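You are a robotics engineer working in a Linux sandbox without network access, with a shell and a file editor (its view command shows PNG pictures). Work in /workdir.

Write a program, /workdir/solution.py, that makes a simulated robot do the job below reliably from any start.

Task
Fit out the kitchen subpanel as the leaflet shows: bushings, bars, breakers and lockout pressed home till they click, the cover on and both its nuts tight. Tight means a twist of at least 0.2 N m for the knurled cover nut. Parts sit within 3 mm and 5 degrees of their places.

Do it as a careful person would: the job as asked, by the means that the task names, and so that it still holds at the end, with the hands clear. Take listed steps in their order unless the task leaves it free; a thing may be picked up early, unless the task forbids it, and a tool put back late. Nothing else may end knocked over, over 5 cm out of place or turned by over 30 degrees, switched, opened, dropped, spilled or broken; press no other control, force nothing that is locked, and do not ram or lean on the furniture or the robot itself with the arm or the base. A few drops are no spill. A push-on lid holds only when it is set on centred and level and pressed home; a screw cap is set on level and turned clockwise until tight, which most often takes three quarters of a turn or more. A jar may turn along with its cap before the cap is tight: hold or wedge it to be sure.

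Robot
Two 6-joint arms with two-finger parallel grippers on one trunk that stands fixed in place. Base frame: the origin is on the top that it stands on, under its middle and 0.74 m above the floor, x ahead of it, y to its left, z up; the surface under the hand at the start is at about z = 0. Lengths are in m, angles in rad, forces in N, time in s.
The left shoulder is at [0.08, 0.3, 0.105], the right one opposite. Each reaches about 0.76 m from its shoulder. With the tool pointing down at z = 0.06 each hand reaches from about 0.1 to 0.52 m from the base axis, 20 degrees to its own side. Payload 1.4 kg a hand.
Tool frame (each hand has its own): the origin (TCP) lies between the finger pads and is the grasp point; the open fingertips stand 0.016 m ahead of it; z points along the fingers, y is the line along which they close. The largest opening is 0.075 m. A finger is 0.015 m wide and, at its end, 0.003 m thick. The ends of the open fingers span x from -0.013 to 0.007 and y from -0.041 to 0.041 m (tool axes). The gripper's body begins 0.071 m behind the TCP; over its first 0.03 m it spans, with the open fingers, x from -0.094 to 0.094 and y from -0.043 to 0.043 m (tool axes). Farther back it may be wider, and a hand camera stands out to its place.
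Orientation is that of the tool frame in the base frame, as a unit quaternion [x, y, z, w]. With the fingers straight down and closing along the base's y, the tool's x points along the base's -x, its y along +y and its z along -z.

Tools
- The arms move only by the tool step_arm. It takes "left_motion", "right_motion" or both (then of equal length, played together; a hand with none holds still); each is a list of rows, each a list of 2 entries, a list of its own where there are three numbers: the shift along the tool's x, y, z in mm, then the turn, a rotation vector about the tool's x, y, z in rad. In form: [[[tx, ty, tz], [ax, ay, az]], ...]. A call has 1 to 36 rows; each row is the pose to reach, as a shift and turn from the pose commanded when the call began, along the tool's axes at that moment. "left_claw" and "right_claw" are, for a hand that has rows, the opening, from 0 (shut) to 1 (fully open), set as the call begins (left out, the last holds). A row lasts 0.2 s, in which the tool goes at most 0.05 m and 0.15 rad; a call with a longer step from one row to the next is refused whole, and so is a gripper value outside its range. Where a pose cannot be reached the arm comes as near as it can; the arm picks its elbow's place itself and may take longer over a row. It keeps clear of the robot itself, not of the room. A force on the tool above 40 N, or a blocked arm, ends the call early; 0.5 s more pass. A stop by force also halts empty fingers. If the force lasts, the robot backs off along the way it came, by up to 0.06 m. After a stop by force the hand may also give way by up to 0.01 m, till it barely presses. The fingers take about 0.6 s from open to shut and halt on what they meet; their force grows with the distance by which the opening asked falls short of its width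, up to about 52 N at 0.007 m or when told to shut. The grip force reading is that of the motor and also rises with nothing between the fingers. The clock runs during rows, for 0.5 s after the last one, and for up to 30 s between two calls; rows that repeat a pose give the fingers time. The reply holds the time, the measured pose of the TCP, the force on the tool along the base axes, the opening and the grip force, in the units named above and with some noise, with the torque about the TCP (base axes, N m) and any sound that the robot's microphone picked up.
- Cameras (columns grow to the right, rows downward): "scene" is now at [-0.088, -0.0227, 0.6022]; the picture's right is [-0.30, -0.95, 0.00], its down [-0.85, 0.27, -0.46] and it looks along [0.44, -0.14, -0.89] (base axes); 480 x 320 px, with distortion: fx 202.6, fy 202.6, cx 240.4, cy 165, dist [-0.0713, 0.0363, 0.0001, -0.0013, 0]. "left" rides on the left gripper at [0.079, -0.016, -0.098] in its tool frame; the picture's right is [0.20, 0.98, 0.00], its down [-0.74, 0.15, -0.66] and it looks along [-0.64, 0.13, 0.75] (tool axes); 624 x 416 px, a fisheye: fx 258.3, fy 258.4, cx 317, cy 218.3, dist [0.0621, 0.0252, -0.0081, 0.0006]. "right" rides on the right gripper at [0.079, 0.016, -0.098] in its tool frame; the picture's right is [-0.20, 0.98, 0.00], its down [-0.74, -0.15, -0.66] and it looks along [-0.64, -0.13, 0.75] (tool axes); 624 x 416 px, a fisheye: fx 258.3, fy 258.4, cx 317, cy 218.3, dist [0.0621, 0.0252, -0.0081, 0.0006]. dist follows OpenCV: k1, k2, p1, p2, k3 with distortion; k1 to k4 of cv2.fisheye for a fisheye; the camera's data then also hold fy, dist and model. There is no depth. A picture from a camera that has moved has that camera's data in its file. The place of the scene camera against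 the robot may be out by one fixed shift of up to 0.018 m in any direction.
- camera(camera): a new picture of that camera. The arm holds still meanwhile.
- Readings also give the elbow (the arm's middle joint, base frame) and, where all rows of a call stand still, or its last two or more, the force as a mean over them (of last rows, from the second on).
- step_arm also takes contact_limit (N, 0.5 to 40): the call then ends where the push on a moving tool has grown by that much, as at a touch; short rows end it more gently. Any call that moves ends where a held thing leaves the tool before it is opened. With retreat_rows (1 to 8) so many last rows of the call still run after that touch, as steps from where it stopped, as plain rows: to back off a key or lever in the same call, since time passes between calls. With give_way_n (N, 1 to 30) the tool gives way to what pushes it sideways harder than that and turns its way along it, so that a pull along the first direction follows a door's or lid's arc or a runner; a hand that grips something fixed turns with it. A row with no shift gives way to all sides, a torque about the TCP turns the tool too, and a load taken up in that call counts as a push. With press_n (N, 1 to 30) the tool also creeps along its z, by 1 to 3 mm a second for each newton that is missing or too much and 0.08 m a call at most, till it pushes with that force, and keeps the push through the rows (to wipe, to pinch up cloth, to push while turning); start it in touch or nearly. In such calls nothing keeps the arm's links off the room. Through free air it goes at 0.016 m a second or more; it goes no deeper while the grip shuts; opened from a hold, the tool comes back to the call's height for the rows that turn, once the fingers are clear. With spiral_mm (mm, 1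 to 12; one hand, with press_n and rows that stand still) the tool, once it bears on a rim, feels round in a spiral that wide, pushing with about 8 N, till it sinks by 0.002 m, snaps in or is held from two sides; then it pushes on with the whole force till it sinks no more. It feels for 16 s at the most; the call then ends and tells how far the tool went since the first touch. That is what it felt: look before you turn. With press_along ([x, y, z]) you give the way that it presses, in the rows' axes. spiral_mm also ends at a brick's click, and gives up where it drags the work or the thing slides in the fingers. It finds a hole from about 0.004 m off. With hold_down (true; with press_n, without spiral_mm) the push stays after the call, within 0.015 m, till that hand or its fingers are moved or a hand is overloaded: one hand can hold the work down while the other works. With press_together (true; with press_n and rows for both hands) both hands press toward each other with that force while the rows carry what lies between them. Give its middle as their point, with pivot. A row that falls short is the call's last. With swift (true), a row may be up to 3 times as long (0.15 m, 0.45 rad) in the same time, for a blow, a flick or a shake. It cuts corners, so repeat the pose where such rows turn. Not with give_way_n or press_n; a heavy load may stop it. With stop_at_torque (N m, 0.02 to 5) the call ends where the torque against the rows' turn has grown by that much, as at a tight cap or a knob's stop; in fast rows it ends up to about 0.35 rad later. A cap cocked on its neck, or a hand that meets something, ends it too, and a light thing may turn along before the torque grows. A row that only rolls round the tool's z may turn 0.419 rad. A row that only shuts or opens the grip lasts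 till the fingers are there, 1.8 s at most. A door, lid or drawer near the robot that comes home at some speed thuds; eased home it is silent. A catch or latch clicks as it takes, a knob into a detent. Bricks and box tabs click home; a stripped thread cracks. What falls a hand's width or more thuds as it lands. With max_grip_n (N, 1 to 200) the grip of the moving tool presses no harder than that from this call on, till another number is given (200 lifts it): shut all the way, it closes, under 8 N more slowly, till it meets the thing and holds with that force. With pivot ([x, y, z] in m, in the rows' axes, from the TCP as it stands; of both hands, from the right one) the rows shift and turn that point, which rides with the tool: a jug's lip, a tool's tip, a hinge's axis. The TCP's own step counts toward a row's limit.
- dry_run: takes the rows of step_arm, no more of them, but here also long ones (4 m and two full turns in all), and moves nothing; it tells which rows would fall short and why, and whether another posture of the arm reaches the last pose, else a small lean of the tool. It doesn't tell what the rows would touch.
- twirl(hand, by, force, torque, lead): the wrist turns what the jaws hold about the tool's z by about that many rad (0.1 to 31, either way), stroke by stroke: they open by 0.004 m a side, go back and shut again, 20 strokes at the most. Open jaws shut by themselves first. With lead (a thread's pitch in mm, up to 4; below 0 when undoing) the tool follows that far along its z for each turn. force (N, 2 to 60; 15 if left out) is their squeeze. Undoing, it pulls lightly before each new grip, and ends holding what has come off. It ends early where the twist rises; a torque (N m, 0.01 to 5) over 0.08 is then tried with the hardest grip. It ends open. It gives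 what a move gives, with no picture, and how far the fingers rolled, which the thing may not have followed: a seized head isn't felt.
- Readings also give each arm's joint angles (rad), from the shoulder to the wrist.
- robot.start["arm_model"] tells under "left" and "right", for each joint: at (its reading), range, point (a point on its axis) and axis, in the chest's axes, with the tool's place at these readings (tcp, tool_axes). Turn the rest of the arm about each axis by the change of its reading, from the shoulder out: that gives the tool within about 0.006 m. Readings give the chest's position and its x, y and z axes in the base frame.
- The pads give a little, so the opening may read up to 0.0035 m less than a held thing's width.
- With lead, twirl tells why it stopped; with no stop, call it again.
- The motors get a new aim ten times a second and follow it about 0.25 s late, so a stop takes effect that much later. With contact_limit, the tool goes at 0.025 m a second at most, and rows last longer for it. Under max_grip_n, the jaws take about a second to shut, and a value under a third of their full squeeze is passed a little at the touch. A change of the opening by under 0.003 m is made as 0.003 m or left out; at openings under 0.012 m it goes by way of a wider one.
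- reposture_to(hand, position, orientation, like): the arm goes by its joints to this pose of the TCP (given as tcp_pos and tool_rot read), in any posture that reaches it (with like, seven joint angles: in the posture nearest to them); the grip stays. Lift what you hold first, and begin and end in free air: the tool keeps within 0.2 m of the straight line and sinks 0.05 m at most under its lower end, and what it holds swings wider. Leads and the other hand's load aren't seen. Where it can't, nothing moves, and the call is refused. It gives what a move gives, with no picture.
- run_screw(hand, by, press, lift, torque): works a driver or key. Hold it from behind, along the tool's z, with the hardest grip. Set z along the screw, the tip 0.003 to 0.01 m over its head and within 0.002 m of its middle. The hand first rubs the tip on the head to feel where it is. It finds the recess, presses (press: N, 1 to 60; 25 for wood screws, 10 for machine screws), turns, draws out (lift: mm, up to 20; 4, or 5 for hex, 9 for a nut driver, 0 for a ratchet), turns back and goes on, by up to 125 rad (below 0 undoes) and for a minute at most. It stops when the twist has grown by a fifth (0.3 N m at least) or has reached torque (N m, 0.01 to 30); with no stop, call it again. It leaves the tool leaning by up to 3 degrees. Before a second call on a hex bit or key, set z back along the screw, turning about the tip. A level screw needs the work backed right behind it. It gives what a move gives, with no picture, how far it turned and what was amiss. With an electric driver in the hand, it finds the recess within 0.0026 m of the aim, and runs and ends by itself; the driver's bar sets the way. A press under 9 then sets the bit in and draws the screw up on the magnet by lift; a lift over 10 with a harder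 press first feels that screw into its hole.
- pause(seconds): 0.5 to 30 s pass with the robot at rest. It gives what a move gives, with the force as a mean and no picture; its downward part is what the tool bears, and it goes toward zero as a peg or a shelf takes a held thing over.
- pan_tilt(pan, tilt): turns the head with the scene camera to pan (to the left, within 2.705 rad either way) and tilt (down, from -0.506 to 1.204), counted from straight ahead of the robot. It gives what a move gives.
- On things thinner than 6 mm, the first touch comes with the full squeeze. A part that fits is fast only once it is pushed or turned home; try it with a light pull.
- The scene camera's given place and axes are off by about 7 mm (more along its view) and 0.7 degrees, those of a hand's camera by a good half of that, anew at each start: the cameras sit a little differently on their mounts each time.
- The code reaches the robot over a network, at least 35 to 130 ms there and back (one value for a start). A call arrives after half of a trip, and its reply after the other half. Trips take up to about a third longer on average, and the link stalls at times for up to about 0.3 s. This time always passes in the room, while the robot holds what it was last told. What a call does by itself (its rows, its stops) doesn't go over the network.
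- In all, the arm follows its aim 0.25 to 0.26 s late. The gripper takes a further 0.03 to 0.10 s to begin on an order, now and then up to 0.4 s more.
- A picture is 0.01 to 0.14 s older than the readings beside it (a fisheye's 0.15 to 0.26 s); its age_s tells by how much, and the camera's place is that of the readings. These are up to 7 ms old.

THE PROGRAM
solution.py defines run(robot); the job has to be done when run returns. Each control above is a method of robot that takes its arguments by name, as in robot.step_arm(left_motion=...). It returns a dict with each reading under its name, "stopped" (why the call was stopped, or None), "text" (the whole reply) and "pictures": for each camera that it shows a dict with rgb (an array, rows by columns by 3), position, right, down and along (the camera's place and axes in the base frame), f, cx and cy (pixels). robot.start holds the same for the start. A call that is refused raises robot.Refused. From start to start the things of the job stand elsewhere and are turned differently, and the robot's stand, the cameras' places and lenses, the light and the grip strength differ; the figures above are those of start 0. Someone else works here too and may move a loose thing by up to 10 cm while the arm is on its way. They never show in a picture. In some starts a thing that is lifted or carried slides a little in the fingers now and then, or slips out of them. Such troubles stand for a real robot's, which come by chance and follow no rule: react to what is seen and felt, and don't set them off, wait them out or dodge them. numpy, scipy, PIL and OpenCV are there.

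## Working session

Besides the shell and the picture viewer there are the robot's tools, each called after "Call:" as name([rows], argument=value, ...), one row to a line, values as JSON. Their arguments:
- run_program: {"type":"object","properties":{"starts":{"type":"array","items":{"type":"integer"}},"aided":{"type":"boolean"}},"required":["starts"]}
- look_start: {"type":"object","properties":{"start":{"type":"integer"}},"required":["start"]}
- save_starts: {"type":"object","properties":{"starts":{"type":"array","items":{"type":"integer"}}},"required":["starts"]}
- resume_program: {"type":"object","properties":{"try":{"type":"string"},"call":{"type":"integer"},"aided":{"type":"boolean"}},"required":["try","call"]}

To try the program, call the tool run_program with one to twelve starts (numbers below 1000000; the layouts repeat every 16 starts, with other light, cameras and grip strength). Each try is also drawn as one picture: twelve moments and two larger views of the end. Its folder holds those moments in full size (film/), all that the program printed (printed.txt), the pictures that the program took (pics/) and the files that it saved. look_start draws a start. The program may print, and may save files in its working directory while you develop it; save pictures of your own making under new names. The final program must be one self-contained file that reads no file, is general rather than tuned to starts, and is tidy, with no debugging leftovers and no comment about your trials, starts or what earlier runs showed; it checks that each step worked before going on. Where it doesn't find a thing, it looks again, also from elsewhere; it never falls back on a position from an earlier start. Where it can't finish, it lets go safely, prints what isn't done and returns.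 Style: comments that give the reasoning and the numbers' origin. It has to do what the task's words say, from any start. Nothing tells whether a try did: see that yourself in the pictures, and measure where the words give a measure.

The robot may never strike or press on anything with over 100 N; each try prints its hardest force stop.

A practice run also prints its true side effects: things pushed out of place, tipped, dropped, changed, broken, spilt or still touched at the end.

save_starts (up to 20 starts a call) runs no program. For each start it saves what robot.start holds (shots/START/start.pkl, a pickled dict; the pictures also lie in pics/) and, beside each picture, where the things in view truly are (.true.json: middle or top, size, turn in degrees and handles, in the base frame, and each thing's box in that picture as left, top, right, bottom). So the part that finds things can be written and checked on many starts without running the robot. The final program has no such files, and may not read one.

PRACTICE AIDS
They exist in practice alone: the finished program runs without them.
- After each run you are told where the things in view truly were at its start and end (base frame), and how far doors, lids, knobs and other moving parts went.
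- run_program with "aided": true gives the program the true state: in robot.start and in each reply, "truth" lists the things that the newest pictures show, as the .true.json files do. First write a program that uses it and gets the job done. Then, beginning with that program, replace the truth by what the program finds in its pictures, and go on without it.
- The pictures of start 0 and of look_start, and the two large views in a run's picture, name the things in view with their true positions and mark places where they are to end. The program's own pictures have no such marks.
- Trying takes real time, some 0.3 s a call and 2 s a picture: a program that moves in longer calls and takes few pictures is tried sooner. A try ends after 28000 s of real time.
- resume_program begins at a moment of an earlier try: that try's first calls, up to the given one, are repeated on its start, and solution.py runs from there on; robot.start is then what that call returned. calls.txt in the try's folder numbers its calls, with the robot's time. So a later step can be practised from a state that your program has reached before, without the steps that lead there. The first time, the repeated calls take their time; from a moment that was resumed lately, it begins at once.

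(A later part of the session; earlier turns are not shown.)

```bash
cd /workdir && cat src/d_body.py src/e_arm.py
```

```text
# ----------------------------------------------------------------------------
# The robot's body: where an arm is for given joint angles, and what room it needs.
# ----------------------------------------------------------------------------

class Chain:
    """One arm's kinematics in closed form.  The six angles are: swing about the base, rise of the
    upper arm, bend of the elbow, bend of the wrist, sideways lean and roll of the tool."""

    def __init__(self, model, chest):
        used = [0, 1, 3, 4, 5, 6]  # the model's third joint is fixed
        point, axis = np.array(model["point"])[used] + chest, np.array(model["axis"])[used]
        tool = pose(np.array(model["tcp"]) + chest, Rotation.from_matrix(np.array(model["tool_axes"]).T).as_matrix())
        wrist = point[5] + axis[5] * (axis[5] @ (point[4] - point[5]))  # where the last two axes meet
        self.base, self.wrist = point[0] * (1, 1, 0), apply(inv(tool), wrist)
        out = unit((wrist - self.base) * (1, 1, 0))
        in_plane = np.c_[(np.vstack([point[1:4], wrist]) - self.base) @ out, np.r_[point[1:4, 2], wrist[2]]]
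        self.shoulder, self.links = in_plane[0], np.linalg.norm(np.diff(in_plane, axis=0), axis=1)
        rising = np.cross(out, UP)
        sense = np.sign((axis * [UP, rising, rising, rising, out, -tool[:3, 2]]).sum(1))
        ends = self.solve(tool) + (sense * (np.array(model["range"])[used].T - np.array(model["at"])[used]))
        self.low, self.high = ends.min(0), ends.max(0)

    def solve(self, T):
        """The angles for a tool pose.  Beyond reach the elbow's angle passes its limit."""
        x, y, z = T[:3, :3] @ self.wrist + T[:3, 3] - self.base
        swing = math.atan2(y, x)
        M = rot(-swing * UP) @ T[:3, :3] * (-1, 1, -1)
        lean, side, roll = math.atan2(-M[0, 2], M[2, 2]), -math.asin(np.clip(M[1, 2], -1, 1)), math.atan2(M[1, 0], M[1, 1])
        a, b, c = self.links
        r, h = math.hypot(x, y) - c * math.sin(lean) - self.shoulder[0], z + c * math.cos(lean) - self.shoulder[1]
        cosine = (r * r + h * h - a * a - b * b) / (2 * a * b)
        elbow = -math.acos(max(cosine, -1)) if cosine < 1 else cosine - 1
        rise = math.atan2(h, r) - math.atan2(b * math.sin(elbow), a + b * math.cos(elbow))
        return np.array([swing, rise, elbow, lean - rise - elbow, side, roll])

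    def bones(self, q):
        """The shoulder, elbow, wrist joint and wrist centre."""
        slopes = np.cumsum(q[1:4]) - (0, 0, np.pi / 2)
        r = self.shoulder[0] + np.cumsum(np.r_[0, self.links * np.cos(slopes)])
        z = self.shoulder[1] + np.cumsum(np.r_[0, self.links * np.sin(slopes)])
        return self.base + np.c_[r * math.cos(q[0]), r * math.sin(q[0]), z]

    def tool(self, q):
        R = rot(UP * q[0]) @ rot((0, -q[1:4].sum(), 0)) @ rot((q[4], 0, 0)) @ hand_down(q[5])
        return pose(self.bones(q)[3] - R @ self.wrist, R)

    def slack(self, q):
        """How far the nearest joint is from its limit.  A nearly straight elbow counts as a limit too."""
        return min((q - self.low).min(), (self.high - q).min(), -0.3 - q[2])

    def spheres(self, q):
        """The forearm and the wrist motor, which sticks out ahead: rows of centre and radius."""
        _, elbow, joint, wrist = self.bones(q)
        lean = q[1:4].sum()
        ahead = np.array([math.cos(q[0]) * math.cos(lean), math.sin(q[0]) * math.cos(lean), math.sin(lean)])
        centres = np.vstack([np.linspace(elbow, joint, 7), wrist + np.outer((0, 0.035, 0.07), ahead)])
        return np.c_[centres, np.full(len(centres), 0.043)]


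FULL_OPENING = 0.075
TIP = 16 * MM  # the fingertips stand this far ahead of the TCP

# A finger's cross-sections in tool axes (mm), measured from its outline in the hand cameras:
# z, back edge x, front edge x, and its inner and outer face counted outward from the pad.
FINGER = np.array([(15.3, -4.8, 7, 0, 2.3), (-11.0, -27.3, 7, 0, 7.1), (-50.3, -64.4, 7, 3.2, 23.4),
                   (-71.0, -85.0, 7, 3.2, 30.0)]) * MM


def finger_piece(k, spacing):
    """Points on the skin of the left-hand finger, shut, between two of its cross-sections."""
    points = []
    for z, back, front, inner, outer in np.linspace(FINGER[k], FINGER[k + 1], 2 + int((FINGER[k, 0] - FINGER[k + 1, 0]) / spacing)):
        xs, ys = np.linspace(back, front, 2 + int((front - back) / spacing)), np.linspace(inner, outer, 2 + int((outer - inner) / spacing))
        points += [(x, y, z) for x in xs for y in ys if x in (xs[0], xs[-1]) or y in (ys[0], ys[-1])]
    return np.array(points)


FINGER_PIECES = [finger_piece(0, 4 * MM), finger_piece(1, 6 * MM), finger_piece(2, 12 * MM)]
# The slide that carries the fingers, from the figures given for the gripper's body.
SLIDE = np.array(list(itertools.product(np.linspace(-0.085, 0, 6), np.linspace(-0.06, 0.06, 7), [-0.083])))


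def finger_points(opening):
    return [(piece + (0, opening / 2, 0)) * (1, side, 1) for side in (-1, 1) for piece in FINGER_PIECES]


def finger_outline(opening):
    """Points and directions round the fingers' ends, as their own camera sees them."""
    z, back, front, inner, outer = FINGER[:3].T
    loop = np.vstack([np.c_[front, outer, z][::-1], [(front[0], 0, z[0])], np.c_[back, inner, z]])
    points, directions = [], []
    for side in (-1, 1):
        corners = (loop + (0, opening / 2, 0)) * (1, side, 1)
        for a, b, n, part in zip(corners, corners[1:], (20, 14, 1, 5, 14, 10), (1, 1, 1, 1, 1, 0.6)):
            points.append(a + np.outer((np.arange(n) + 0.5) / n * part, b - a))
            directions.append(np.tile(side * unit(b - a), (n, 1)))
    return np.vstack(points), np.vstack(directions)


def hand_spheres(opening, camera):
    """The hand in tool axes as rows of centre and radius: fingers, slide, motor, camera and its stick."""
    groups = [(np.vstack(finger_points(opening)), 0.0), (SLIDE, 0.013),
              (np.array([(-0.044, 0, z) for z in (-0.11, -0.14)]), 0.04),
              (camera[None, :3, 3] - 0.008 * camera[:3, 2], 0.021),
              (np.linspace(camera[:3, 3] - 0.03 * camera[:3, 2], (-0.03, 0, -0.13), 5), 0.012)]
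    return np.vstack([np.c_[centres, np.full(len(centres), r)] for centres, r in groups])


def placed(T, spheres):
    return np.c_[apply(T, spheres[:, :3]), spheres[:, 3]]


def clearance(spheres, things, enough=0.03):
    """The least distance from the spheres to the things, up to `enough`."""
    least = enough
    for thing in things:
        local = apply(inv(thing.T), spheres[:, :3])
        near = (np.abs(local - thing.shape.middle) - thing.shape.half).max(1) - spheres[:, 3] < least
        if near.any():
            least = min(least, (thing.shape.distance(local[near]) - spheres[near, 3]).min())
    return least


class Calibration:
    """What lies between an arm's readings and where it truly is.  It is fitted to sightings of the
    box, which is screwed to the bench, and of the arm's own fingers."""

    # Sigmas before any sighting.  The cameras' are those given; the joints' cover the stated 2 to 6 degrees.
    SPREAD = np.r_[np.full(6, 2.5 * DEG),         # each joint's offset
                   np.full(4, 1.5 * DEG),         # four joints' sag under the arm's weight
                   spread_of(20, 1, 1, 1)[:3],    # the base's shift against where the box is taken to be
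                   spread_of(5, 5, 0.4, 0.4)]     # the camera's shift and turn on its mount
    UNEXPLAINED = spread_of(0.5, 0.5, 0.15, 0.15)  # what this model leaves over in one sighting

    def __init__(self, chain, camera):
        self.chain, self.given_camera = chain, camera
        self.values = np.zeros(len(self.SPREAD))
        self.sightings, self.fingers = [], None

    def _error(self, q, values):
        rise, slope, lean = np.cumsum(q[1:4])
        levers = (0, math.cos(rise) + math.cos(slope) - 1, math.cos(slope) + math.sin(lean) / 2 - 1,
                  math.sin(lean) * math.cos(q[4]), math.sin(q[4]) * math.cos(lean), 0)
        return values[:6] + np.r_[0, values[6:10], 0] * levers

    def tool(self, q, values=None):
        """Where the tool is when the joints read q."""
        values = self.values if values is None else values
        return shifted(self.chain.tool(q + self._error(q, values)), values[10:13])

    def solve(self, T):
        """What the joints read when the tool is at T."""
        true = self.chain.solve(shifted(T, -self.values[10:13]))
        return true - self._error(true - self._error(true, self.values), self.values)

    def camera(self, values=None):
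        """The camera in tool axes."""
        return moved(self.given_camera, (self.values if values is None else values)[13:])

    def note_box(self, q, view, fit):
        """Keeps one sighting: the box as the camera saw it with the joints at q."""
        seen = inv(view.place) @ fit.T
        self.sightings.append((q, seen, self._weight(seen, fit.information, self.UNEXPLAINED)))

    def note_fingers(self, view, fit):
        seen = inv(view.place) @ fit.T
        self.fingers = (seen, self._weight(seen, fit.information, self.UNEXPLAINED / 3))

    @staticmethod
    def _weight(seen, information, noise):
        """Turns a twist at the camera into errors of unit size."""
        R, p = seen[:3, :3], seen[:3, 3]
        to_camera = np.block([[R, np.cross(p, R.T).T], [np.zeros((3, 3)), R]])
        covariance = to_camera @ np.linalg.inv(information + np.eye(6)) @ to_camera.T + np.diag(noise ** 2)
        return np.linalg.inv(np.linalg.cholesky(covariance))

    def refit(self, box):
        def errors(values):
            camera = self.camera(values)
            rows = [w @ twist_to(self.tool(q, values) @ camera, box @ inv(seen)) for q, seen, w in self.sightings[-40:]]
            rows = [row / (1 + row @ row / 20) ** 0.25 for row in rows]  # a bad sighting must not pull hard
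            if self.fingers:
                rows.append(self.fingers[1] @ twist_to(camera, inv(self.fingers[0])))
            return np.concatenate(rows + [values / self.SPREAD])

        self.values = least_squares(errors, self.values, x_scale=self.SPREAD, method="lm", ftol=1e-3).x


# ----------------------------------------------------------------------------
# Moving an arm.  All poses here are true poses; the calibration turns them into readings.
# ----------------------------------------------------------------------------

class Trouble(Exception):
    """A step didn't go as planned.  The job looks again and retries."""


def ramp(rows):
    """Fractions of a way that would take `rows` rows at full speed, begun and ended gently."""
    for n in itertools.count(1):
        steps = np.minimum(np.minimum(np.arange(n), np.arange(n)[::-1]) + 0.7, 2.5) / 2.5
        if steps.sum() >= rows:
            return np.cumsum(steps) / steps.sum()


class Arm:
    ROW_SHIFT, ROW_TURN = 0.04, 0.13  # a little under what one row may do
    STIFFNESS = 3500.0                # N/m, as measured by pressing on the bench

    def __init__(self, robot, side):
        self.robot, self.side, start = robot, side, robot.start
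        self.chain = Chain(start["arm_model"][side], np.array(start["chest position"]))
        self.snapped = False  # whether the part at work was last heard to snap home, not to pop out
        self.take(start)
        self.aim = self.reading  # the pose last commanded, from which rows are counted
        self.calibration = Calibration(self.chain, inv(self.reading) @ camera_place(start["pictures"][side]))
        self.bias = np.zeros(6)  # added to the joints' aims against their friction
        self.held = self.grasp = None  # the thing in the fingers, in tool axes, and how it was taken
        self.as_gripped = None         # its pose and its edges at the moment of the grip
        self.aim_guessed = False

    def take(self, reply):
        turn = Rotation.from_quat(reply[self.side + "_tool_rot"]).as_matrix()
        self.reading = pose(reply[self.side + "_tcp_pos"], turn)
        self.q = self.chain.solve(self.reading)
        self.opening, self.force = reply[self.side + "_width"], np.array(reply[self.side + "_force"])
        self.reply = reply
        self.listen(reply)

    def listen(self, reply):
        for sound in re.findall("snap|click|pop", " ".join(re.findall("^heard.*", reply.get("text", ""), re.M))):
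            self.snapped = sound != "pop"

    @property
    def T(self):
        return self.calibration.tool(self.q)

    def solve(self, T):
        return self.calibration.solve(T)

    def slack(self, T):
        return self.chain.slack(self.solve(T))

    def look(self):
        reply = self.robot.camera(camera=self.side)
        self.listen(reply)
        if "heard" in reply["text"]: dev_print("  note camera", reply["text"])  #DEV
        pic = reply["pictures"][self.side]
        view = self.view_of(pic)
        dev_picture(self, pic, view)  #DEV
        return view

    def view_of(self, pic, q=None):
        """The picture as taken from here, or as it would be with the joints at q and the fingers open."""
        T, opening = (self.T, self.opening) if q is None else (self.calibration.tool(q), FULL_OPENING)
        view = View(pic, T @ self.calibration.camera())
        for points in finger_points(opening) + [np.vstack([SLIDE + (0.01, 0, 0.018), SLIDE - (0, 0, 0.04)])]:
            view.hide(apply(T, points))
        return view

    def find_fingers(self, view):
        """Measures how the camera sits by the dark outline of the empty fingers."""
        P, D = finger_outline(self.opening)
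        view = copy.copy(view)
        view.place = self.calibration.given_camera

        def outline(T):
            normals = view.normals(apply(T, P), D @ T[:3, :3].T)[1]
            return P, normals, np.tile((0.7, 0.0, 0.0), (len(P), 1)), np.ones(len(P))

        fits = [view.adjust(pose(np.array(shift) * MM), spread_of(6, 6, 0.4, 0.4), outline, (16, 10, 6, 4, 2, 2))
                for shift in ((0, 0, 0), (5, 0, 0), (-5, 0, 0), (0, 5, 0), (0, -5, 0))]
        return view, max(fits, key=lambda fit: fit.share)

    def play(self, joints, opening=None, **options):
        """Runs through rows of joint angles.  Returns why it was stopped, or None."""
        if any(self.chain.slack(q) < 0 for q in joints):
            raise Trouble("the way is out of reach")
        poses, most = [self.aim], np.array([0.048, 0.145]) * (3 if options.get("swift") else 1)
        for T in map(self.chain.tool, joints):  # a step that is too long for one row is cut up
            last = poses[-1]
            n = math.ceil(max(1, *np.linalg.norm(twist_to(last, T).reshape(2, 3), axis=1) / most))
            poses += [blend(last, T, (k + 1) / n) for k in range(n)]
        for first in range(1, len(poses), 36):
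            twists = [twist_to(self.aim, T) for T in poses[first:first + 36]]
            arguments = {self.side + "_motion": [[list(t[:3] / MM), list(t[3:])] for t in twists], **options}
            if opening is not None:
                arguments[self.side + "_claw"] = float(np.clip(opening / FULL_OPENING, 0, 1))
            try:
                self.take(self.robot.step_arm(**arguments))
            except self.robot.Refused as why:
                raise Trouble(f"a move was refused: {why}")
            self.aim = poses[first + len(twists) - 1]
            dev_move(self, arguments)  #DEV
            if self.reply["stopped"] or "out of reach" in self.reply["text"]:
                self.aim, self.bias, self.aim_guessed = self.reading, np.zeros(6), False
                return self.reply["stopped"] or "out of reach"
        return None

    def rows_through(self, waypoints, pace=1.0):
        """Rows from the present aim through joint angles, slowing at each."""
        rows, a = [], self.chain.solve(self.aim)
        for b in waypoints:
            poses = [self.chain.tool(q) for q in np.linspace(a, b, 7)]
            steps = np.array([twist_to(A, B) for A, B in zip(poses, poses[1:])]) * 6
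            shift, turn = np.linalg.norm(steps[:, :3], axis=1).max(), np.linalg.norm(steps[:, 3:], axis=1).max()
            rows += [a + f * (b - a) for f in ramp(max(shift / self.ROW_SHIFT / pace, turn / self.ROW_TURN))]
            a = b
        return rows

    def rows_to(self, T, pace=0.4):
        """Rows along the straight line to a pose."""
        start = self.calibration.tool(self.chain.solve(self.aim) - self.bias)
        way = twist_to(start, T)
        rows = max(norm(way[:3]) / self.ROW_SHIFT / pace, norm(way[3:]) / self.ROW_TURN)
        return [self.solve(blend(start, T, f)) + self.bias for f in ramp(rows)]

    def free_move(self, rows, opening=None, rest=1):
        """A move that should touch nothing."""
        stopped = self.play(rows + rows[-1:] * rest, opening)
        if stopped:
            raise Trouble(f"the {self.side} arm was stopped: {stopped}")
        if np.abs(self.chain.solve(self.aim) - self.q).max() > 0.025:  # more than friction leaves
            self.aim = self.reading
        elif self.aim_guessed:
            self.aim = pose(self.reading[:3, 3], self.aim[:3, :3])
        self.aim_guessed = False

    def follow(self, waypoints, opening=None, pace=1.0):
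        self.bias = np.zeros(6)
        self.free_move(self.rows_through(waypoints, pace), opening)

    def line(self, T, opening=None, pace=0.4, rest=1):
        self.free_move(self.rows_to(T, pace), opening, rest)

    def settle(self, T, point=(0, 0, 0), within=0.7 * MM):
        """Friction leaves the joints a few mrad short, so their aims are nudged until the given
        point of the tool stands where it should.  Height matters less than place."""
        for _ in range(4):
            off = (apply(T, point) - apply(self.T, point)) * (1, 1, 0.6)
            if norm(off) < within and norm(twist_to(self.T, T)[3:]) < 0.7 * DEG:
                break
            self.bias = np.clip(self.bias + 0.8 * (self.solve(T) - self.q), -0.02, 0.02)
            self.line(T, rest=0)

    def still(self, seconds):
        return [self.chain.solve(self.aim)] * round(seconds / 0.2)

    def grip(self, opening, seconds=1.0, **options):
        """Opens or shuts the fingers where the hand stands."""
        return self.play(self.still(seconds), opening, **options)

    def press(self, force, rows, down=-UP, **options):
        """Plays the rows while the tool creeps along `down` till it pushes with that force."""
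        along = self.chain.tool(rows[0])[:3, :3].T @ down
        if not self.play(rows, press_n=force, press_along=list(along), **options):
            # The creep stays in the commanded pose, by an amount that isn't told.
            sunk = (self.reading[:3, 3] - self.aim[:3, 3]) @ down + max(0, -self.force @ down) / self.STIFFNESS
            self.aim, self.aim_guessed = shifted(self.aim, down * sunk), True

    def nudge(self, shift, **options):
        """Moves the aim, and with it the push if the tool is against something."""
        return self.play([self.chain.solve(shifted(self.aim, shift * f)) for f in (0.4, 0.8, 1, 1)], **options)

    def relax(self, down):
        """Takes all strain off a hand that bears on something, so that it doesn't spring aside when it
        lets go: a stop at a touch makes the measured pose the commanded one."""
        self.press(3, self.still(1.2), down)
        self.nudge(3 * MM * down, contact_limit=1)

    def spheres(self, q, hand):
        """The whole arm at the joint angles q, given the hand's spheres in tool axes."""
        return np.vstack([placed(self.calibration.tool(q), hand), self.chain.spheres(q)])

    def hand(self, opening=None, held=None):
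        """The hand's spheres, with those of a thing in it."""
        hand = hand_spheres(self.opening if opening is None else opening, self.calibration.camera())
        if held is None:
            return hand
        points = apply(held.T, held.shape.points[::2])
        return np.vstack([hand, np.c_[points, np.zeros(len(points))]])
```

```bash
cd /workdir && cat src/f_route.py src/g_grasp.py src/h_world.py
```

```text
# ----------------------------------------------------------------------------
# Ways through the air.
# ----------------------------------------------------------------------------

SLACK = 0.06         # planned postures keep this far from the joints' limits, for calibration to use up
CRUISE = 90 * MM     # above the studs and every loose part, wherever someone may have put it
MARGIN = 10 * MM     # kept from everything on the way
TIPS = UP * TIP      # between the fingertips, in tool axes


def lowest(spheres):
    return (spheres[:, 2] - spheres[:, 3]).min()


def lifted(arm, q, hand, height):
    """Joint angles with all of the hand above `height`: straight up while the wrist allows it,
    then by the shoulder, which lets the tool lean outward."""
    for _ in range(80):
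        missing = height - lowest(placed(arm.calibration.tool(q), hand))
        if missing < 0.5 * MM:
            break
        up = arm.solve(raised(arm.calibration.tool(q), min(missing, 0.01)))
        q = up if arm.chain.slack(up) > min(2 * SLACK, arm.chain.slack(q)) else q + (0, 0.02, 0, 0, 0, 0)
    return q


def tucked(arm, q):
    """The hand drawn in toward the arm's base, with the same swing and roll."""
    out = np.array([math.cos(q[0]), math.sin(q[0])])
    inward = arm.chain.solve(pose(np.r_[arm.chain.base[:2] + 0.2 * out, 0.16], hand_down(q[0])))
    return np.r_[q[0], inward[1:5], q[5]]


def room(arm, q, hand, things, enough=0.03):
    """How far the arm stays from the things and the bench."""
    spheres = arm.spheres(q, hand)
    return min(clearance(spheres, things, enough), lowest(spheres))


def route(arm, goal, things, hand=None):
    """Waypoints to the joint angles `goal`, as low and direct as is clear, or None."""
    hand, start = arm.hand(held=arm.held) if hand is None else hand, arm.q
    ends = [(arm.calibration.tool(q)[:3, 3], room(arm, q, hand, things) - 1.5 * MM) for q in (start, goal)]

    def clear(a, b):
        travel = np.abs(b - a) @ (0.5, 0.5, 0.4, 0.25, 0.2, 0.13)  # each joint's longest lever
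        for q in np.linspace(a, b, 2 + int(travel / 0.015)):
            here = arm.calibration.tool(q)[:3, 3]  # near an end that is itself tight, less room will do
            needed = min([MARGIN] + [least + 0.1 * norm(here - end) for end, least in ends])
            if arm.chain.slack(q) < 0.01 or room(arm, q, hand, things, needed + MM) < needed:
                return False
        return True

    def ways():
        if norm((ends[0][0] - ends[1][0])[:2]) < 0.03:
            yield [start, goal]
        for height in CRUISE + np.array([0, 0.025, 0.06, 0.11]):
            up, down = lifted(arm, start, hand, height), lifted(arm, goal, hand, height)
            middle = (up + down) / 2
            sags = lowest(placed(arm.calibration.tool(middle), hand)) < height - 0.008
            yield [start, up] + [lifted(arm, middle, hand, height)] * int(sags) + [down, goal]
            inward = [lifted(arm, tucked(arm, q), hand, height) for q in (up, down)]
            for via in (inward[:1], inward[1:], inward):
                yield [start, up] + via + [down, goal]

    for way in ways():
        way = [start] + [b for a, b in zip(way, way[1:]) if np.abs(b - a).max() > 1e-4]
        if all(clear(a, b) for a, b in zip(way, way[1:])):
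            return way[1:] or [goal]
    return None


def outward(arm, point):
    """The level direction from the arm's base to a point."""
    return unit((point - arm.chain.base)[:2])


def vantage(arm, point, yaw, distance, things, lean=0.0, side=0.0):
    """Joint angles from which the hand's camera, facing `yaw`, has the point in the free part
    of its picture, just before the fingertips; None if there are none."""
    camera, out, hand = arm.calibration.camera()[:3, 3], outward(arm, point), arm.hand(held=arm.held)
    sight = camera + distance * unit(np.array([0.03, 0, 0]) - camera)
    for more in np.arange(lean, 1.2, 0.1):
        R = hand_down(yaw, more * out + side * out[::-1] * (-1, 1))
        q = arm.solve(pose(point - R @ sight, R))
        if arm.chain.slack(q) > SLACK and lowest(arm.spheres(q, hand)) > CRUISE - 0.008 \
                and room(arm, q, hand, things) > 0.025:
            return q
    return None


def above(arm, T, height, pivot=TIPS):
    """Joint angles with the tool that much above T.  The wrist can't hold it upright high up or
    far out, so it is leaned outward about `pivot` (tool axes) as far as need be."""
    point = apply(T, pivot) + UP * height
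    out = outward(arm, point)
    for lean in np.arange(0, 1, 0.015):
        R = rot(lean * np.array([out[1], -out[0], 0])) @ T[:3, :3]
        q = arm.solve(pose(point - R @ pivot, R))
        if arm.chain.slack(q) > SLACK / 2:
            return q
    return None


def climb(arm, T, start, end, pivot=TIPS, pace=0.5):
    """Rows that take the pivot straight up or down, from one height above T to another."""
    ends = [above(arm, T, height, pivot) for height in (start, end)]
    if ends[0] is None or ends[1] is None:
        raise Trouble("the way up or down is out of reach")
    rows = max(abs(end - start) / arm.ROW_SHIFT / pace, 2 * abs((ends[1] - ends[0])[1:4].sum()) / arm.ROW_TURN)
    return [above(arm, T, start + f * (end - start), pivot) + arm.bias for f in ramp(rows)]


# ----------------------------------------------------------------------------
# The job, and how each part can be held.
# ----------------------------------------------------------------------------

# A part's place in the box, and the heights above it at which the hand stops to look and correct:
# the last is 4 to 5 mm over the first thing that the part can touch.
Step = namedtuple("Step", "kind seat stops")


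def step(kind, x, y, z, *stops):
    return Step(kind, flat(x * MM, y * MM, 0, z * MM), [stop * MM for stop in stops])


# The leaflet's pictures 2 to 9, in their order.  Breakers go from left to right, screws to the front.
STEPS = [step("bushing", x, y, FLOOR - 10.5, 16) for x, y in HOLES]
STEPS += [step(kind, x, y, 17, 14) for kind, (x, y) in HOLDERS.items()]
STEPS += [step("main", RAIL_X, 3 * PITCH, RAIL_FLOOR, 50, 16)]
STEPS += [step(kind, RAIL_X, (1.5 - k) * PITCH, RAIL_FLOOR, 62, 16)
          for k, kind in enumerate(("yellow", "blue", "white", "yellow", "yellow", "blue"))]
STEPS += [step("cover", 0, 0, RIM, 34, 18)]
STEPS += [step("nut", x, y, RIM + 3, 16) for x, y in STUDS]
STEPS += [step("lockout", RAIL_X - 10, 3 * PITCH, RAIL_FLOOR + 56, 17)]

# Where along the part's x the pads bear and between which heights (mm), its width there, the ways
# the hand may face (degrees against the part), a cost that ranks the grips, how far each open finger
# stands off (mm), and whether the fingertips first come to rest on the part at the lower height.
Grip = namedtuple("Grip", "x low top width yaws cost play rests", defaults=(0.0, 8.0, False))
ACROSS_Y, ACROSS_X, ANY_WAY = (0, 180), (90, -90), range(-180, 180, 15)
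# Seated breakers are 3 mm apart, too little for a finger, so they go in by the handle.  The tips then
# rest on the top, which carries the push.
NARROW_BREAKER = [Grip(-9, 56, 67, 11.4, ACROSS_Y, 0, 3.5, True), Grip(0, 44, 56, 46, ACROSS_X, 0.6), Grip(0, 44, 56, 24.8, ACROSS_Y, 0.6)]
BAR = [Grip(0, 14.3, 21.6, 10.4, ACROSS_X)]
GRIPS = dict(bushing=[Grip(0, 13.5, 21.3, 29, ANY_WAY)], nut=[Grip(0, 4, 13.7, 25, ANY_WAY)],
             neutral=BAR, ground=BAR, yellow=NARROW_BREAKER, blue=NARROW_BREAKER, white=NARROW_BREAKER,
             main=[Grip(0, 44, 56, 52.6, ACROSS_Y), Grip(-9, 56, 67, 39, ACROSS_Y, 0.2, 3.5, True), Grip(0, 44, 56, 46, ACROSS_X, 0.3)],
             cover=[Grip(-13.1, 10, 30, 13.2, ACROSS_X)],
             lockout=[Grip(0, 8, 20, 16, ACROSS_X), Grip(0, 8, 20, 46.8, ACROSS_Y, 0.2)])
# To press a part home from above, the fingertips stand on its top in the same way.
PRESSES = dict(bushing=Grip(0, 21.3, 23, 19, ANY_WAY), main=Grip(4, 56, 58, 30, (0,)), lockout=Grip(0, 20, 22, 22, ACROSS_Y),
               **dict.fromkeys(("neutral", "ground"), Grip(0, 21.6, 23.6, 30, ACROSS_Y)),
               **dict.fromkeys(("yellow", "blue", "white"), Grip(0, 56, 58, 17, ACROSS_Y)))
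LOW_PARTS = ("bushing", "nut", "lockout") + BARS
PAD = FINGER_PIECES[0][FINGER_PIECES[0][:, 1] == 0] + (0, 0, TIP - FINGER[0, 0])
RELEASE = 3.0  # mm from each finger to the part after letting go

# hold: the tool in the part's axes once it is gripped; reach: the same while the part still stands.
Grasp = namedtuple("Grasp", "grip hold reach cost")


def grasp_of(grip, yaw, lean, side):
    """Leaning about the line of closing lasts till the part is set down.  Leaning sideways
    lasts only till the pads shut and turn the part square to them."""
    R = hand_down(0, (lean, 0))
    pad = PAD @ R.T
    pad[:, 2] += grip.low * MM - pad[:, 2].min()
    bearing = pad[pad[:, 2] <= grip.top * MM].mean(0)
    tool = pose((-bearing[0], 0, grip.low * MM - (PAD @ R.T)[:, 2].min()), R)
    middle = pose(UP * bearing[2])
    tipped = raised(middle @ pose(R=rot((side, 0, 0))) @ inv(middle), 0.4 * abs(side) * grip.width * MM)
    facing = flat(grip.x * MM, 0, yaw)
    return Grasp(grip, facing @ tool, facing @ tipped @ tool, grip.cost + abs(lean) + 3 * abs(side))


GRASPS = {kind: sorted((grasp_of(grip, yaw * DEG, lean, side) for grip in grips for yaw in grip.yaws
                        for lean in (0, 0.1, 0.2, 0.3, 0.4, 0.5, 0.6, 0.7, 0.78, -0.15, -0.3, -0.45)
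                        for side in ((0,) if grip.yaws is ANY_WAY or grip.rests else (0, 0.1, -0.1, 0.2, -0.2, 0.3, -0.3))),
                       key=lambda grasp: grasp.cost) for kind, grips in GRIPS.items()}


def opening_for(grip, play):
    return min((grip.width + 2 * play) * MM, FULL_OPENING)


def awkwardness(arm, T, opening, things, spare=0.0, margin=1.0):
    """A cost for having the hand at T and `spare` above it; infinite if it doesn't reach or fit.
    A plan keeps the full margins, so that there is a part of them left when it is carried out."""
    q = arm.solve(T)
    if min(arm.chain.slack(q), arm.slack(raised(T, spare))) < SLACK * max(margin, 0.55):
        return np.inf
    spheres = arm.spheres(q, arm.hand(opening))
    gap = min(clearance(spheres, things, 8 * MM), lowest(spheres[spheres[:, 3] > 0]))
    if gap < 1.5 * MM * margin:
        return np.inf
    sight = np.c_[np.linspace(TIPS, arm.calibration.camera()[:3, 3], 24)[3:], np.full(21, 4 * MM)]
    return 0.5 * (1 - gap / (8 * MM)) + 0.1 * abs(q[5]) + 0.4 * (clearance(placed(T, sight), things, MM) < 0)


def same_places(kind, T):
    """The poses that a part may have at the place T."""
    period = MARKS[kind].period or 15
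    return [T @ flat(0, 0, yaw * DEG) for yaw in range(0, 360, period)]


def best_place(arm, kind, hold, grip, places, things, spare, margin=1.0):
    """The handiest of the places for a part held that way: a cost and the place."""
    return min(((awkwardness(arm, T @ hold, opening_for(grip, RELEASE), things, spare, margin), T) for T in places),
               key=lambda option: option[0])


def best_grasp(arm, part, others, then, under=np.inf):
    """The cheapest grasp of a part, or None.  `then` tells the cost of what is to follow it."""
    best = None
    for grasp in GRASPS[part.kind]:
        if grasp.cost > under:
            break
        T = part.T @ grasp.reach
        cost = grasp.cost + awkwardness(arm, T, opening_for(grasp.grip, grasp.grip.play), others, 6 * MM)
        cost += 0.7 * sum(abs(wrap(facing(T) - yaw)) < 25 * DEG for yaw in part.shunned)
        if cost < under and (cost := cost + then(grasp)) < under:
            best, under = grasp._replace(cost=cost), cost
    return best


# ----------------------------------------------------------------------------
# What is known about the bench.
# ----------------------------------------------------------------------------

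NEAR = 0.42  # beyond this distance from a hand's camera a part is too few pixels to trust


def upright(T):
    return flat(T[0, 3], T[1, 3], yaw_of(T), T[2, 3])


class World:
    def __init__(self, arms):
        self.robot_parts = [Thing("mast", np.eye(4))] + [Thing("pedestal", pose(arm.chain.base)) for arm in arms]
        self.box = self.leaflet = None
        self.fitted, self.loose = [], []  # the steps done, and the parts that stand about

    def fixed(self):
        return [thing for thing in (self.box, self.leaflet) if thing] + self.robot_parts

    def things(self, but=None):
        return self.fixed() + [part for part in self.loose if part is not but]

    def of_kind(self, kind):
        return [part for part in self.loose if part.kind == kind]

    def add_to_box(self, done):
        """From now on the part counts as a piece of the box."""
        self.fitted.append(done)
        solids = [s._replace(lo=s.lo + step.seat[:3, 3], hi=s.hi + step.seat[:3, 3])
                  for step in self.fitted for s in SHAPES[step.kind].solids]
        self.box = Thing("box", self.box.T, Shape(box_solids() + solids, 4 * MM))

    def missing(self, held=()):
        """The kinds of which fewer are known than the job still needs."""
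        kinds = [step.kind for step in STEPS if not any(step is done for done in self.fitted)]
        # The gaudy kinds first: once known, they can't be taken for pale or dark ones.
        order = ("yellow", "blue", "bushing", "lockout", "ground", "cover", "white", "main", "neutral", "nut")
        return [kind for kind in order if len(self.of_kind(kind)) + held.count(kind) < kinds.count(kind)]

    def first_sight_of_box(self, view, turns):
        """The best fit of the box in a view whose camera may be centimetres and degrees off."""
        finder, best = Finder(view), Fit(None, None, 0.0, 0)
        guesses = [g for patch in finder.patches("box", [], 3) for g in finder.poses_at("box", patch, [], turns)]
        mark = pose(np.array(MARKS["box"].middle) * MM)
        for _, T in sorted(guesses, key=lambda guess: -guess[0])[:3]:
            if not view.lens.fisheye:
                fits = [view.fit(Thing("box", T), [], spread_of(15, 2, 0.7, 5), (4, 3, 2, 2))]
            else:
                starts = [T @ mark @ pose(R=rot(np.array(tilt) * DEG)) @ inv(mark)
                          for tilt in ((0, 0, 0), (4, 0, 0), (-4, 0, 0), (0, 4, 0), (0, -4, 0))]
                fits = (view.fit(Thing("box", S), [], spread_of(20, 15, 5, 5), (16, 16, 12, 8, 5, 3, 2, 2)) for S in starts)
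            for fit in fits:
                if fit.count > 150 and fit.share > best.share:
                    best = fit
                if best.share > 0.62:
                    return best
        return best if best.share > 0.5 else None

    def see_box(self, arm, view, held=()):
        """Where the box seems to be in this view, which also goes into the arm's calibration."""
        for reaches in ((8, 5, 3, 2, 2), (20, 14, 10, 6, 4, 2, 2)):
            fit = view.fit(self.box, self.things()[1:] + list(held), spread_of(6, 6, 1.5, 1.5), reaches)
            dev_print("    box", round(fit.share, 2), fit.count, (twist_to(self.box.T, fit.T) * TW).round(1))  #DEV
            if fit.share > 0.5 and fit.count > 100:
                arm.calibration.note_box(arm.q, view, fit)
                return fit.T
        return None

    @staticmethod
    def note(part, finder, others):
        finder.face(part, others)
        part.T, part.seen_in = upright(part.T), finder.view

    def update(self, view, held=()):
        """Refits the loose parts in view, forgets those that are gone and seeks those not known."""
        finder, eye, held = Finder(view), view.place[:3, 3], list(held)
        if self.leaflet:
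            fit = view.fit(self.leaflet, self.things()[:1] + self.loose, spread_of(8, 2, 0.3, 2), (8, 5, 3, 2))
            if fit.share > 0.5 and fit.count > 30 and norm(self.leaflet.middle - eye) < NEAR:
                self.leaflet.T = upright(fit.T)
        for part in sorted(self.loose, key=lambda part: norm(part.middle - eye)):
            distance, others = norm(part.middle - eye), self.things(part) + held
            if distance > NEAR or len(view.outline(part, others)[0]) < FEW + 4:
                continue
            mark, fit = finder.refind(part, others)
            dev_print("    see", part.kind, round(mark, 2), round(fit.share, 2), fit.count, round(distance, 2), (twist_to(part.T, fit.T) * TW).round(1)) if mark < 0.5 else 0  #DEV
            if mark > 0.42:
                part.T = fit.T
                self.note(part, finder, others)
            elif mark < 0.3 and fit.share < 0.55:
                self.loose.remove(part)
        for kind in self.missing([thing.kind for thing in held]):
            for part in finder.search(kind, self.things() + held, NEAR):
                if kind in self.missing([thing.kind for thing in held]):
                    self.note(part, finder, self.things() + held)
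                    self.loose.append(part)
                    dev_print("    new", kind, part.T[:3, 3].round(3), round(yaw_of(part.T) / DEG))  #DEV
```

```bash
cd /workdir && cat src/i_job.py; sed -n 1,200p src/j_job.py
```

```text
# ----------------------------------------------------------------------------
# Getting to know the place.
# ----------------------------------------------------------------------------

# Views of the box that exercise every joint: the point looked at (mm, box axes), the way the
# camera faces (degrees), its distance (m), and the hand's lean outward and sideways.
CALIBRATION_VIEWS = dict(
    right=[(-10, 0, 0, 0.27, 0, 0), (-10, 0, 85, 0.25, 0, 0), (0, 0, 30, 0.26, 0.5, 0.25), (-30, -30, -45, 0.22, 0, 0)],
    left=[(0, 30, -60, 0.28, 0, 0), (0, 30, -110, 0.26, 0, 0), (0, 40, -10, 0.26, 0, 0), (-20, 20, -55, 0.3, 0.6, 0.2)])
PARKED_SWING = dict(right=-60 * DEG, left=40 * DEG)  # out of the other arm's way and of the scene camera's
CELLS = np.c_[grid(*(np.arange(a + 0.02, b, 0.02) for a, b in BENCH.T))]
CELLS = np.c_[CELLS, np.full(len(CELLS), 0.01)]


class Explorer:
    def __init__(self, robot):
        self.robot = robot
        self.right, self.left = self.arms = Arm(robot, "right"), Arm(robot, "left")
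        self.world = World(self.arms)
        self.out = None  # the arm that is at work; the other one is parked
        self.last_seen = np.zeros(3)  # where the part at work was last known to be

    def obstacles(self, arm, but=None):
        other = self.left if arm is self.right else self.right
        return self.world.things(but) + [Thing("parked arm", flat(*other.chain.base[:2], PARKED_SWING[other.side]))]

    def parked(self, arm):
        return tucked(arm, np.r_[PARKED_SWING[arm.side], np.zeros(5)])

    def go(self, arm, goal, opening=None, but=None):
        """Through the air to the joint angles `goal`."""
        if self.out not in (None, arm):
            self.go(self.out, self.parked(self.out))
        self.out = arm
        hand = arm.hand(max(arm.opening, opening or 0), arm.held)
        way = None if goal is None else route(arm, goal, self.obstacles(arm, but), hand)
        if way is None:
            raise Trouble(f"no clear way for the {arm.side} arm")
        arm.follow(way, opening, 0.6 if arm.held else 1.0)

    def scene_view(self, pan, tilt):
        self.robot.pan_tilt(pan=pan, tilt=tilt)
        pic = self.robot.camera(camera="scene")["pictures"]["scene"]
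        return View(pic, camera_place(pic))

    def find_box(self):
        """The box and the leaflet, roughly, from the head.  Returns the view that showed them."""
        pic = self.robot.start["pictures"]["scene"]
        others = (self.scene_view(pan, tilt) for tilt in (1.1, 0.85) for pan in (-0.5, 0.0, 0.5))
        for view in itertools.chain([View(pic, camera_place(pic))], others):
            fit = self.world.first_sight_of_box(view, np.arange(-42, 43, 6) * DEG)
            if fit:
                self.world.box = Thing("box", flat(*fit.T[:2, 3], yaw_of(fit.T)))
                self.world.leaflet = Thing("leaflet", Finder(view).leaflet(self.world.box)[1])
                return view
        raise Trouble("the box isn't to be seen")

    def calibrate(self, arm):
        world, calibration = self.world, arm.calibration
        view, fit = arm.find_fingers(arm.view_of(self.robot.start["pictures"][arm.side]))
        dev_print(arm.side, "fingers", fit.share)  #DEV
        if fit.share > 0.6:
            calibration.note_fingers(view, fit)
            calibration.refit(world.box.T)
        views = CALIBRATION_VIEWS[arm.side]
        for k, (x, y, yaw, distance, lean, side) in enumerate(views * 2):
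            if k >= len(views) and len(calibration.sightings) >= 3:
                return
            point, distance = apply(world.box.T, (x * MM, y * MM, 0.02)), distance + 0.02 * (k >= len(views))
            goal = vantage(arm, point, yaw_of(world.box.T) + yaw * DEG, distance, self.obstacles(arm), lean, side)
            if goal is None:
                continue
            self.go(arm, goal)
            view = arm.look()
            if not calibration.sightings or world.see_box(arm, view) is None:
                fit = world.first_sight_of_box(view, yaw_of(world.box.T) + np.arange(-12, 13, 3) * DEG)
                dev_print("    first sight", fit and (round(fit.share, 2), twist_to(world.box.T, fit.T) * TW))  #DEV
                if fit:
                    calibration.note_box(arm.q, view, fit)
            calibration.refit(world.box.T)
        if len(calibration.sightings) < 2:
            raise Trouble(f"the {arm.side} hand's camera doesn't find the box")

    def get_ready(self):
        world = self.world
        scene = self.find_box()
        dev_tag("cal")  #DEV
        self.out = self.left
        self.calibrate(self.right)
        # The arm tells better than the head where the box is, so all that the head saw moves along.
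        shift = self.right.calibration.values[10:13] * (1, 1, 0)
        self.right.calibration.values[10:13] -= shift
        world.box.T, world.leaflet.T, scene.place = (shifted(T, -shift) for T in (world.box.T, world.leaflet.T, scene.place))
        self.calibrate(self.left)
        # The hands look first where the head sees something that is neither wood nor known.
        interest, shown = np.full(len(CELLS), 0.3), scene.shows(CELLS)
        uv = scene.pixel(CELLS[shown])
        wood = cv2.erode(Finder(scene).likeness("wood"), np.ones((5, 5)))[tuple(uv.round().astype(int).T[::-1])]
        interest[shown] = np.where(scene.trace(world.fixed(), uv).thing < 0, 1.03 - np.clip(2 * wood, 0, 1), 0.1)
        self.survey(interest, world.missing, 16)

    def stations(self, arm):
        """Places to look at the bench from, each with the cells that it shows well."""
        pic = self.robot.start["pictures"][arm.side]
        for swing, radius, turn in itertools.product(np.arange(-80, 61, 14) * DEG, (0.17, 0.3, 0.43, 0.56), (0, -0.8, 0.8)):
            point = arm.chain.base + (radius * math.cos(swing), radius * math.sin(swing), 0.02)
            q = vantage(arm, point, swing + turn, 0.26, self.obstacles(arm)) if on_bench(point[:2]) else None
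            if q is not None:
                view = arm.view_of(pic, q)
                shown = view.shows(CELLS) & (np.linalg.norm(CELLS - view.place[:3, 3], axis=1) < 0.34)
                shown[shown] = view.trace(self.world.fixed(), view.pixel(CELLS[shown])).thing < 0
                yield arm, q, shown

    def seek(self, kind):
        """Looks for a part that is lost, first round where it last was."""
        near = np.exp(-0.5 * (np.linalg.norm((CELLS - self.last_seen)[:, :2], axis=1) / 0.07) ** 2)
        self.survey(0.02 + near, lambda: not self.world.of_kind(kind), 12)

    def survey(self, interest, wanted, most):
        """Looks from wherever most of the interesting cells show, till nothing is wanted any more."""
        dev_tag("survey")  #DEV
        stations = [station for arm in self.arms if not arm.held for station in self.stations(arm)]
        for _ in range(most):
            if not wanted() or not stations:
                return
            gains = [interest[shown].sum() / (1 + 0.3 * abs(q[0] - arm.q[0]) + 0.3 * abs(q[5]) + 1.5 * (arm is not self.out))
                     for arm, q, shown in stations]
            arm, q, shown = stations.pop(int(np.argmax(gains)))
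            try:
                self.go(arm, q, FULL_OPENING)
            except Trouble:
                continue
            self.world.update(arm.look())
            interest[shown] *= 0.2
            dev_print("survey", arm.side, q.round(2), "missing", self.world.missing())  #DEV


# ----------------------------------------------------------------------------
# Taking and setting down.
# ----------------------------------------------------------------------------

PADS = pose(UP * 12 * MM)  # where the pads bear on a part, in tool axes
SLIP = np.r_[np.array([0.9, 0.4, 3.5]) * MM, np.array([0.7, 3.5, 0.7]) * DEG]  # sigmas of a slide, about PADS
CARRY = CRUISE - 15 * MM   # a part's foot at this height is above the breakers that stand about
# To rake a part in, the hand lies on its side, which keeps the camera off the bench: the lean (rad),
# and the opening that lifts the hand's body clear while the lower finger does the work.
RAKES = [(0.6, 0.0), (0.7, 0.0), (0.8, 0.0), (0.9, 0.025), (1.0, 0.05), (1.1, FULL_OPENING)]


def holds(arm, grip):
    return -4.5 < arm.opening / MM - grip.width < 4.0  # the pads give by up to 3.5 mm


def tips_height(T, opening):
    return apply(T, np.vstack(finger_points(opening)))[:, 2].min() - (TIP - FINGER[0, 0])


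class Handler(Explorer):
    def hover(self, arm, part, then):
        """Chooses a grasp and looks from high above it and again from close by, since the part may
        have been moved.  Returns the grasp, and how far above it the hand is."""
        grasp = height = None
        for _ in range(7):
            before = part.T
            if grasp is None:
                grasp, height = best_grasp(arm, part, self.obstacles(arm, part), then), None
                if grasp is None:
                    raise Trouble(f"the {part.kind} can't be gripped where it is")
            grip, T = grasp.grip, part.T @ grasp.reach
            opening, high = opening_for(grip, grip.play), CRUISE - grip.low * MM
            low = high if high < 55 * MM else (grip.top - grip.low + 14) * MM
            if height is None:
                self.go(arm, above(arm, T, high), max(opening, 45 * MM))  # wide enough to see between the fingers
                height = high
            else:
                arm.free_move(climb(arm, T, height, low))
                height = low
            view = arm.look()
            self.world.update(view)
            if part not in self.world.loose:
                raise Trouble(f"the {part.kind} isn't where it was")
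            if part.seen_in is not view:
                part.shunned.append(facing(T))
                dev_print("  UNSEEN", part.kind)  #DEV
                grasp = None
                continue
            if not MARKS[part.kind].period:
                part.T = flat(*part.T[:2, 3], yaw_of(before), part.T[2, 3])
            shift = twist_to(before, part.T)
            dev_print("  pick", arm.side, part.kind, round(height / MM), (shift * TW).round(1), "z", round(part.T[2, 3] / MM, 1), "cost", round(grasp.cost, 2), "lean", round(np.arccos(-grasp.hold[2, 2]), 2), round(norm(twist_to(grasp.hold, grasp.reach)[3:]), 2))  #DEV
            if norm(shift[:3]) > 15 * MM or abs(shift[5]) > 10 * DEG \
                    or awkwardness(arm, part.T @ grasp.reach, opening, self.obstacles(arm, part), margin=0.5) == np.inf:
                grasp = None
            elif height == low:
                return grasp, height
        self.world.loose.remove(part)
        raise Trouble(f"the {part.kind} can't be made out")

    def feel_bench(self, arm, part, T, opening):
        """One picture tells a small part's distance only to some mm.  A light touch on the bench
        beside it tells its height, and with that where along the line of sight it is."""
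        drop = tips_height(T, opening) - part.T[2, 3]
        if abs(part.T[2, 3]) > 12 * MM or awkwardness(arm, raised(T, -drop), opening, self.obstacles(arm, part), margin=0.3) == np.inf:
            return
        arm.line(raised(T, 6 * MM - drop), pace=0.3, rest=0)
        arm.press(2, arm.still(1.6))
        rise = tips_height(arm.T, opening) - part.T[2, 3]
        dev_print("  bench", round(rise / MM, 1), arm.force)  #DEV
        if abs(rise) > 8 * MM:
            self.back_off(arm, opening)
            part.shunned.append(facing(T))
            raise Trouble(f"the fingers don't get down beside the {part.kind}")
        sight = part.middle - part.seen_in.place[:3, 3]
        part.T = shifted(part.T, sight * rise / sight[2])

    def pick(self, arm, part, then):
        """Grips a part and lifts it.  `then` tells for each grasp the cost of what is to follow."""
        dev_tag("pick")  #DEV
        self.last_seen = part.middle
        grasp, height = self.hover(arm, part, then)
        grip, T = grasp.grip, part.T @ grasp.reach
        opening, start = opening_for(grip, grip.play), (grip.top - grip.low + 5) * MM
        arm.free_move(climb(arm, T, height, start), opening, rest=0)
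        arm.settle(arm.calibration.tool(above(arm, T, start)), TIPS, 1.0 * MM)
        end = 5 * MM if grip.rests else 0.0
        arm.free_move(climb(arm, T, start, end, pace=0.3), rest=0)
        if part.kind in LOW_PARTS:
            self.feel_bench(arm, part, T, opening)
            T = part.T @ grasp.reach
            arm.line(T, pace=0.3, rest=0)
        arm.settle(raised(T, end), TIPS, 0.8 * MM)
        if grip.rests:
            arm.press(2, arm.still(1.6))
        dev_print("  at grasp", (arm.T[:3, 3] - T[:3, 3]).round(4) * 1000, arm.force)  #DEV
        arm.grip(0.0, max_grip_n=200)
        dev_print("  gripped", round(arm.opening / MM, 1), grip.width, (arm.T[:3, 3] - T[:3, 3]).round(4) * 1000, arm.force)  #DEV
        if not holds(arm, grip):
            self.back_off(arm, opening)
            part.shunned.append(facing(T))
            raise Trouble(f"the fingers missed the {part.kind}")
        self.world.loose.remove(part)
        arm.held, arm.grasp, self.last_seen = Thing(part.kind, inv(grasp.hold)), grasp, part.middle
        self.note_hold(arm)
        arm.free_move(climb(arm, arm.T, 0, max(CARRY - part.T[2, 3], 20 * MM), arm.held.T[:3, 3]), rest=0)

    def note_hold(self, arm):
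        """Keeps how the part looks in the fingers while it still stands where it was seen."""
        view, pads, part = arm.look(), arm.T @ PADS, arm.held.at(arm.T @ arm.held.T)
        spread = np.abs(np.kron(np.eye(2), arm.held.T[:3, :3].T)) @ spread_of(1, 0.6, 0.5, 0.7)
        fit = view.fit(part, self.world.things(), spread, (4, 3, 2, 2))
        dev_print("    hold", round(fit.share, 2), fit.count, (twist_to(pads, fit.T @ inv(part.T) @ pads) * TW).round(1))  #DEV
        if fit.share > 0.6 and fit.count >= 25:
            part.T = fit.T
        P, *looks = view.edges_on(part, self.world.things())
        arm.held.T, arm.as_gripped = inv(arm.T) @ part.T, (inv(pads) @ part.T, [apply(inv(pads) @ part.T, P)] + looks)

    def see_held(self, arm, view):
        """Measures how far the part has slid along the pads or turned between them since it was gripped."""
        if not holds(arm, arm.grasp.grip):
            raise Trouble(f"the {arm.held.kind} has slipped out")
        (first, edges), pads = arm.as_gripped, arm.T @ PADS

        def outline(T):
            shown = view.shows(apply(T, edges[0]))
            return [column[shown] for column in edges]

        fit = view.adjust(arm.T @ arm.held.T @ inv(first), SLIP, outline, (2, 2))
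        wide = max((view.adjust(moved(pads, np.array(guess) * SLIP), SLIP, outline, (10, 6, 4, 2, 2))
                    for guess in ((0, 0, 0, 0, 0, 0), (0, 0, 2, 0, 0, 0), (0, 0, 0, 0, 2, 0), (0, 0, 0, 0, -2, 0))), key=lambda f: f.share)
        dev_print("    held", fit.count, *(f"{f.share:.2f} {(twist_to(pads, f.T) * TW)[[0, 2, 4]].round(1)}" for f in (fit, wide)), round(arm.opening / MM, 1))  #DEV
        fit = wide if wide.share > fit.share + 0.05 else fit
        if fit.share < 0.4:
            raise Trouble(f"the {arm.held.kind} isn't seen in the fingers")
        # Under a pixel is the measure's own scatter.
        motion = np.linalg.norm(view.pixel(apply(fit.T, edges[0])) - view.pixel(apply(pads, edges[0])), axis=1).mean()
        arm.held.T = inv(arm.T) @ (fit.T if motion > 1.0 else pads) @ first
        if motion > 1.0: dev_print("    SLID", round(motion, 1), (twist_to(pads, fit.T) * TW)[[0, 2, 4]].round(1))  #DEV

    def back_off(self, arm, opening):
        """Lets go and rises straight up."""
        arm.held = None
        arm.grip(opening)
        arm.free_move(climb(arm, arm.T, 0, max(25 * MM, CRUISE + 5 * MM - apply(arm.T, TIPS)[2])))

    def free_spots(self, kind, near):
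        """Poses on the bench, nearest to a point first, with a finger's room all round the part."""
        shape, things = SHAPES[kind], self.world.things()
        outline = np.c_[grid(*(np.linspace(-h, h, 2 + int(h / 0.008)) for h in shape.half[:2]))]
        spots = CELLS[on_bench(CELLS[:, :2] + 0.06) & on_bench(CELLS[:, :2] - 0.06)]
        for x, y, _ in sorted(spots, key=lambda spot: norm(spot[:2] - near[:2])):
            for yaw in np.array([0, -30, 30, -60, 60, 90] if MARKS[kind].period else [0]) * DEG:
                T = flat(x, y, yaw)
                skirt = np.c_[outline, np.full((len(outline), 2), 0.012)]
                if clearance(placed(T, skirt), things) > 0.016:
                    yield T

    def set_down(self, arm, then):
        """Sets the held part on the bench where the right hand can take it easily."""
        dev_tag("set down")  #DEV
        kind, grasp, best = arm.held.kind, arm.grasp, (np.inf, None)
        between = (self.world.box.T[:3, 3] + arm.chain.base) / 2
        for T in itertools.islice(self.free_spots(kind, between), 400):
            cost, place = best_place(arm, kind, inv(arm.held.T), grasp.grip, same_places(kind, T), self.obstacles(arm), 15 * MM)
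            if cost < best[0] and (again := best_grasp(self.right, Thing(kind, place), self.obstacles(self.right), then, best[0] - cost)):
                best = (cost + again.cost, place)
            if best[0] < 0.45:
                break
        if best[1] is None:
            raise Trouble(f"there is no room to set the {kind} down")
        place, foot = best[1], arm.held.T[:3, 3]
        T = place @ inv(arm.held.T)
        dev_print("  set down at", place[:3, 3], round(yaw_of(place) / DEG), round(best[0], 2))  #DEV
        self.go(arm, above(arm, T, CARRY, foot))
        view = arm.look()
        try:
            self.see_held(arm, view)
        except Trouble:  # however it hangs in the fingers, it is best off on the bench
            if not holds(arm, grasp.grip):
                raise
        self.world.update(view, [arm.held.at(arm.T @ arm.held.T)])
        T = place @ inv(arm.held.T)
        if clearance(placed(T, arm.hand(held=arm.held)), self.world.loose) < 3 * MM:
            raise Trouble(f"something is in the {kind}'s way")
        arm.free_move(climb(arm, T, CARRY, 12 * MM, foot))
        arm.press(3, arm.still(2.4))
        dev_print("  down", (twist_to(place, arm.T @ arm.held.T) * TW).round(1), arm.force)  #DEV
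        part = Thing(kind, upright(arm.T @ arm.held.T))
        part.facing = 1.0
        self.world.loose.append(part)
        self.back_off(arm, opening_for(grasp.grip, 6))
        return part

    def plan_rake(self, arm, part):
        """The hand's pose with a fingertip just behind the part, that fingertip, the opening and the way to go; or None."""
        others, out = self.obstacles(arm, part), np.r_[outward(arm, part.middle), 0]
```

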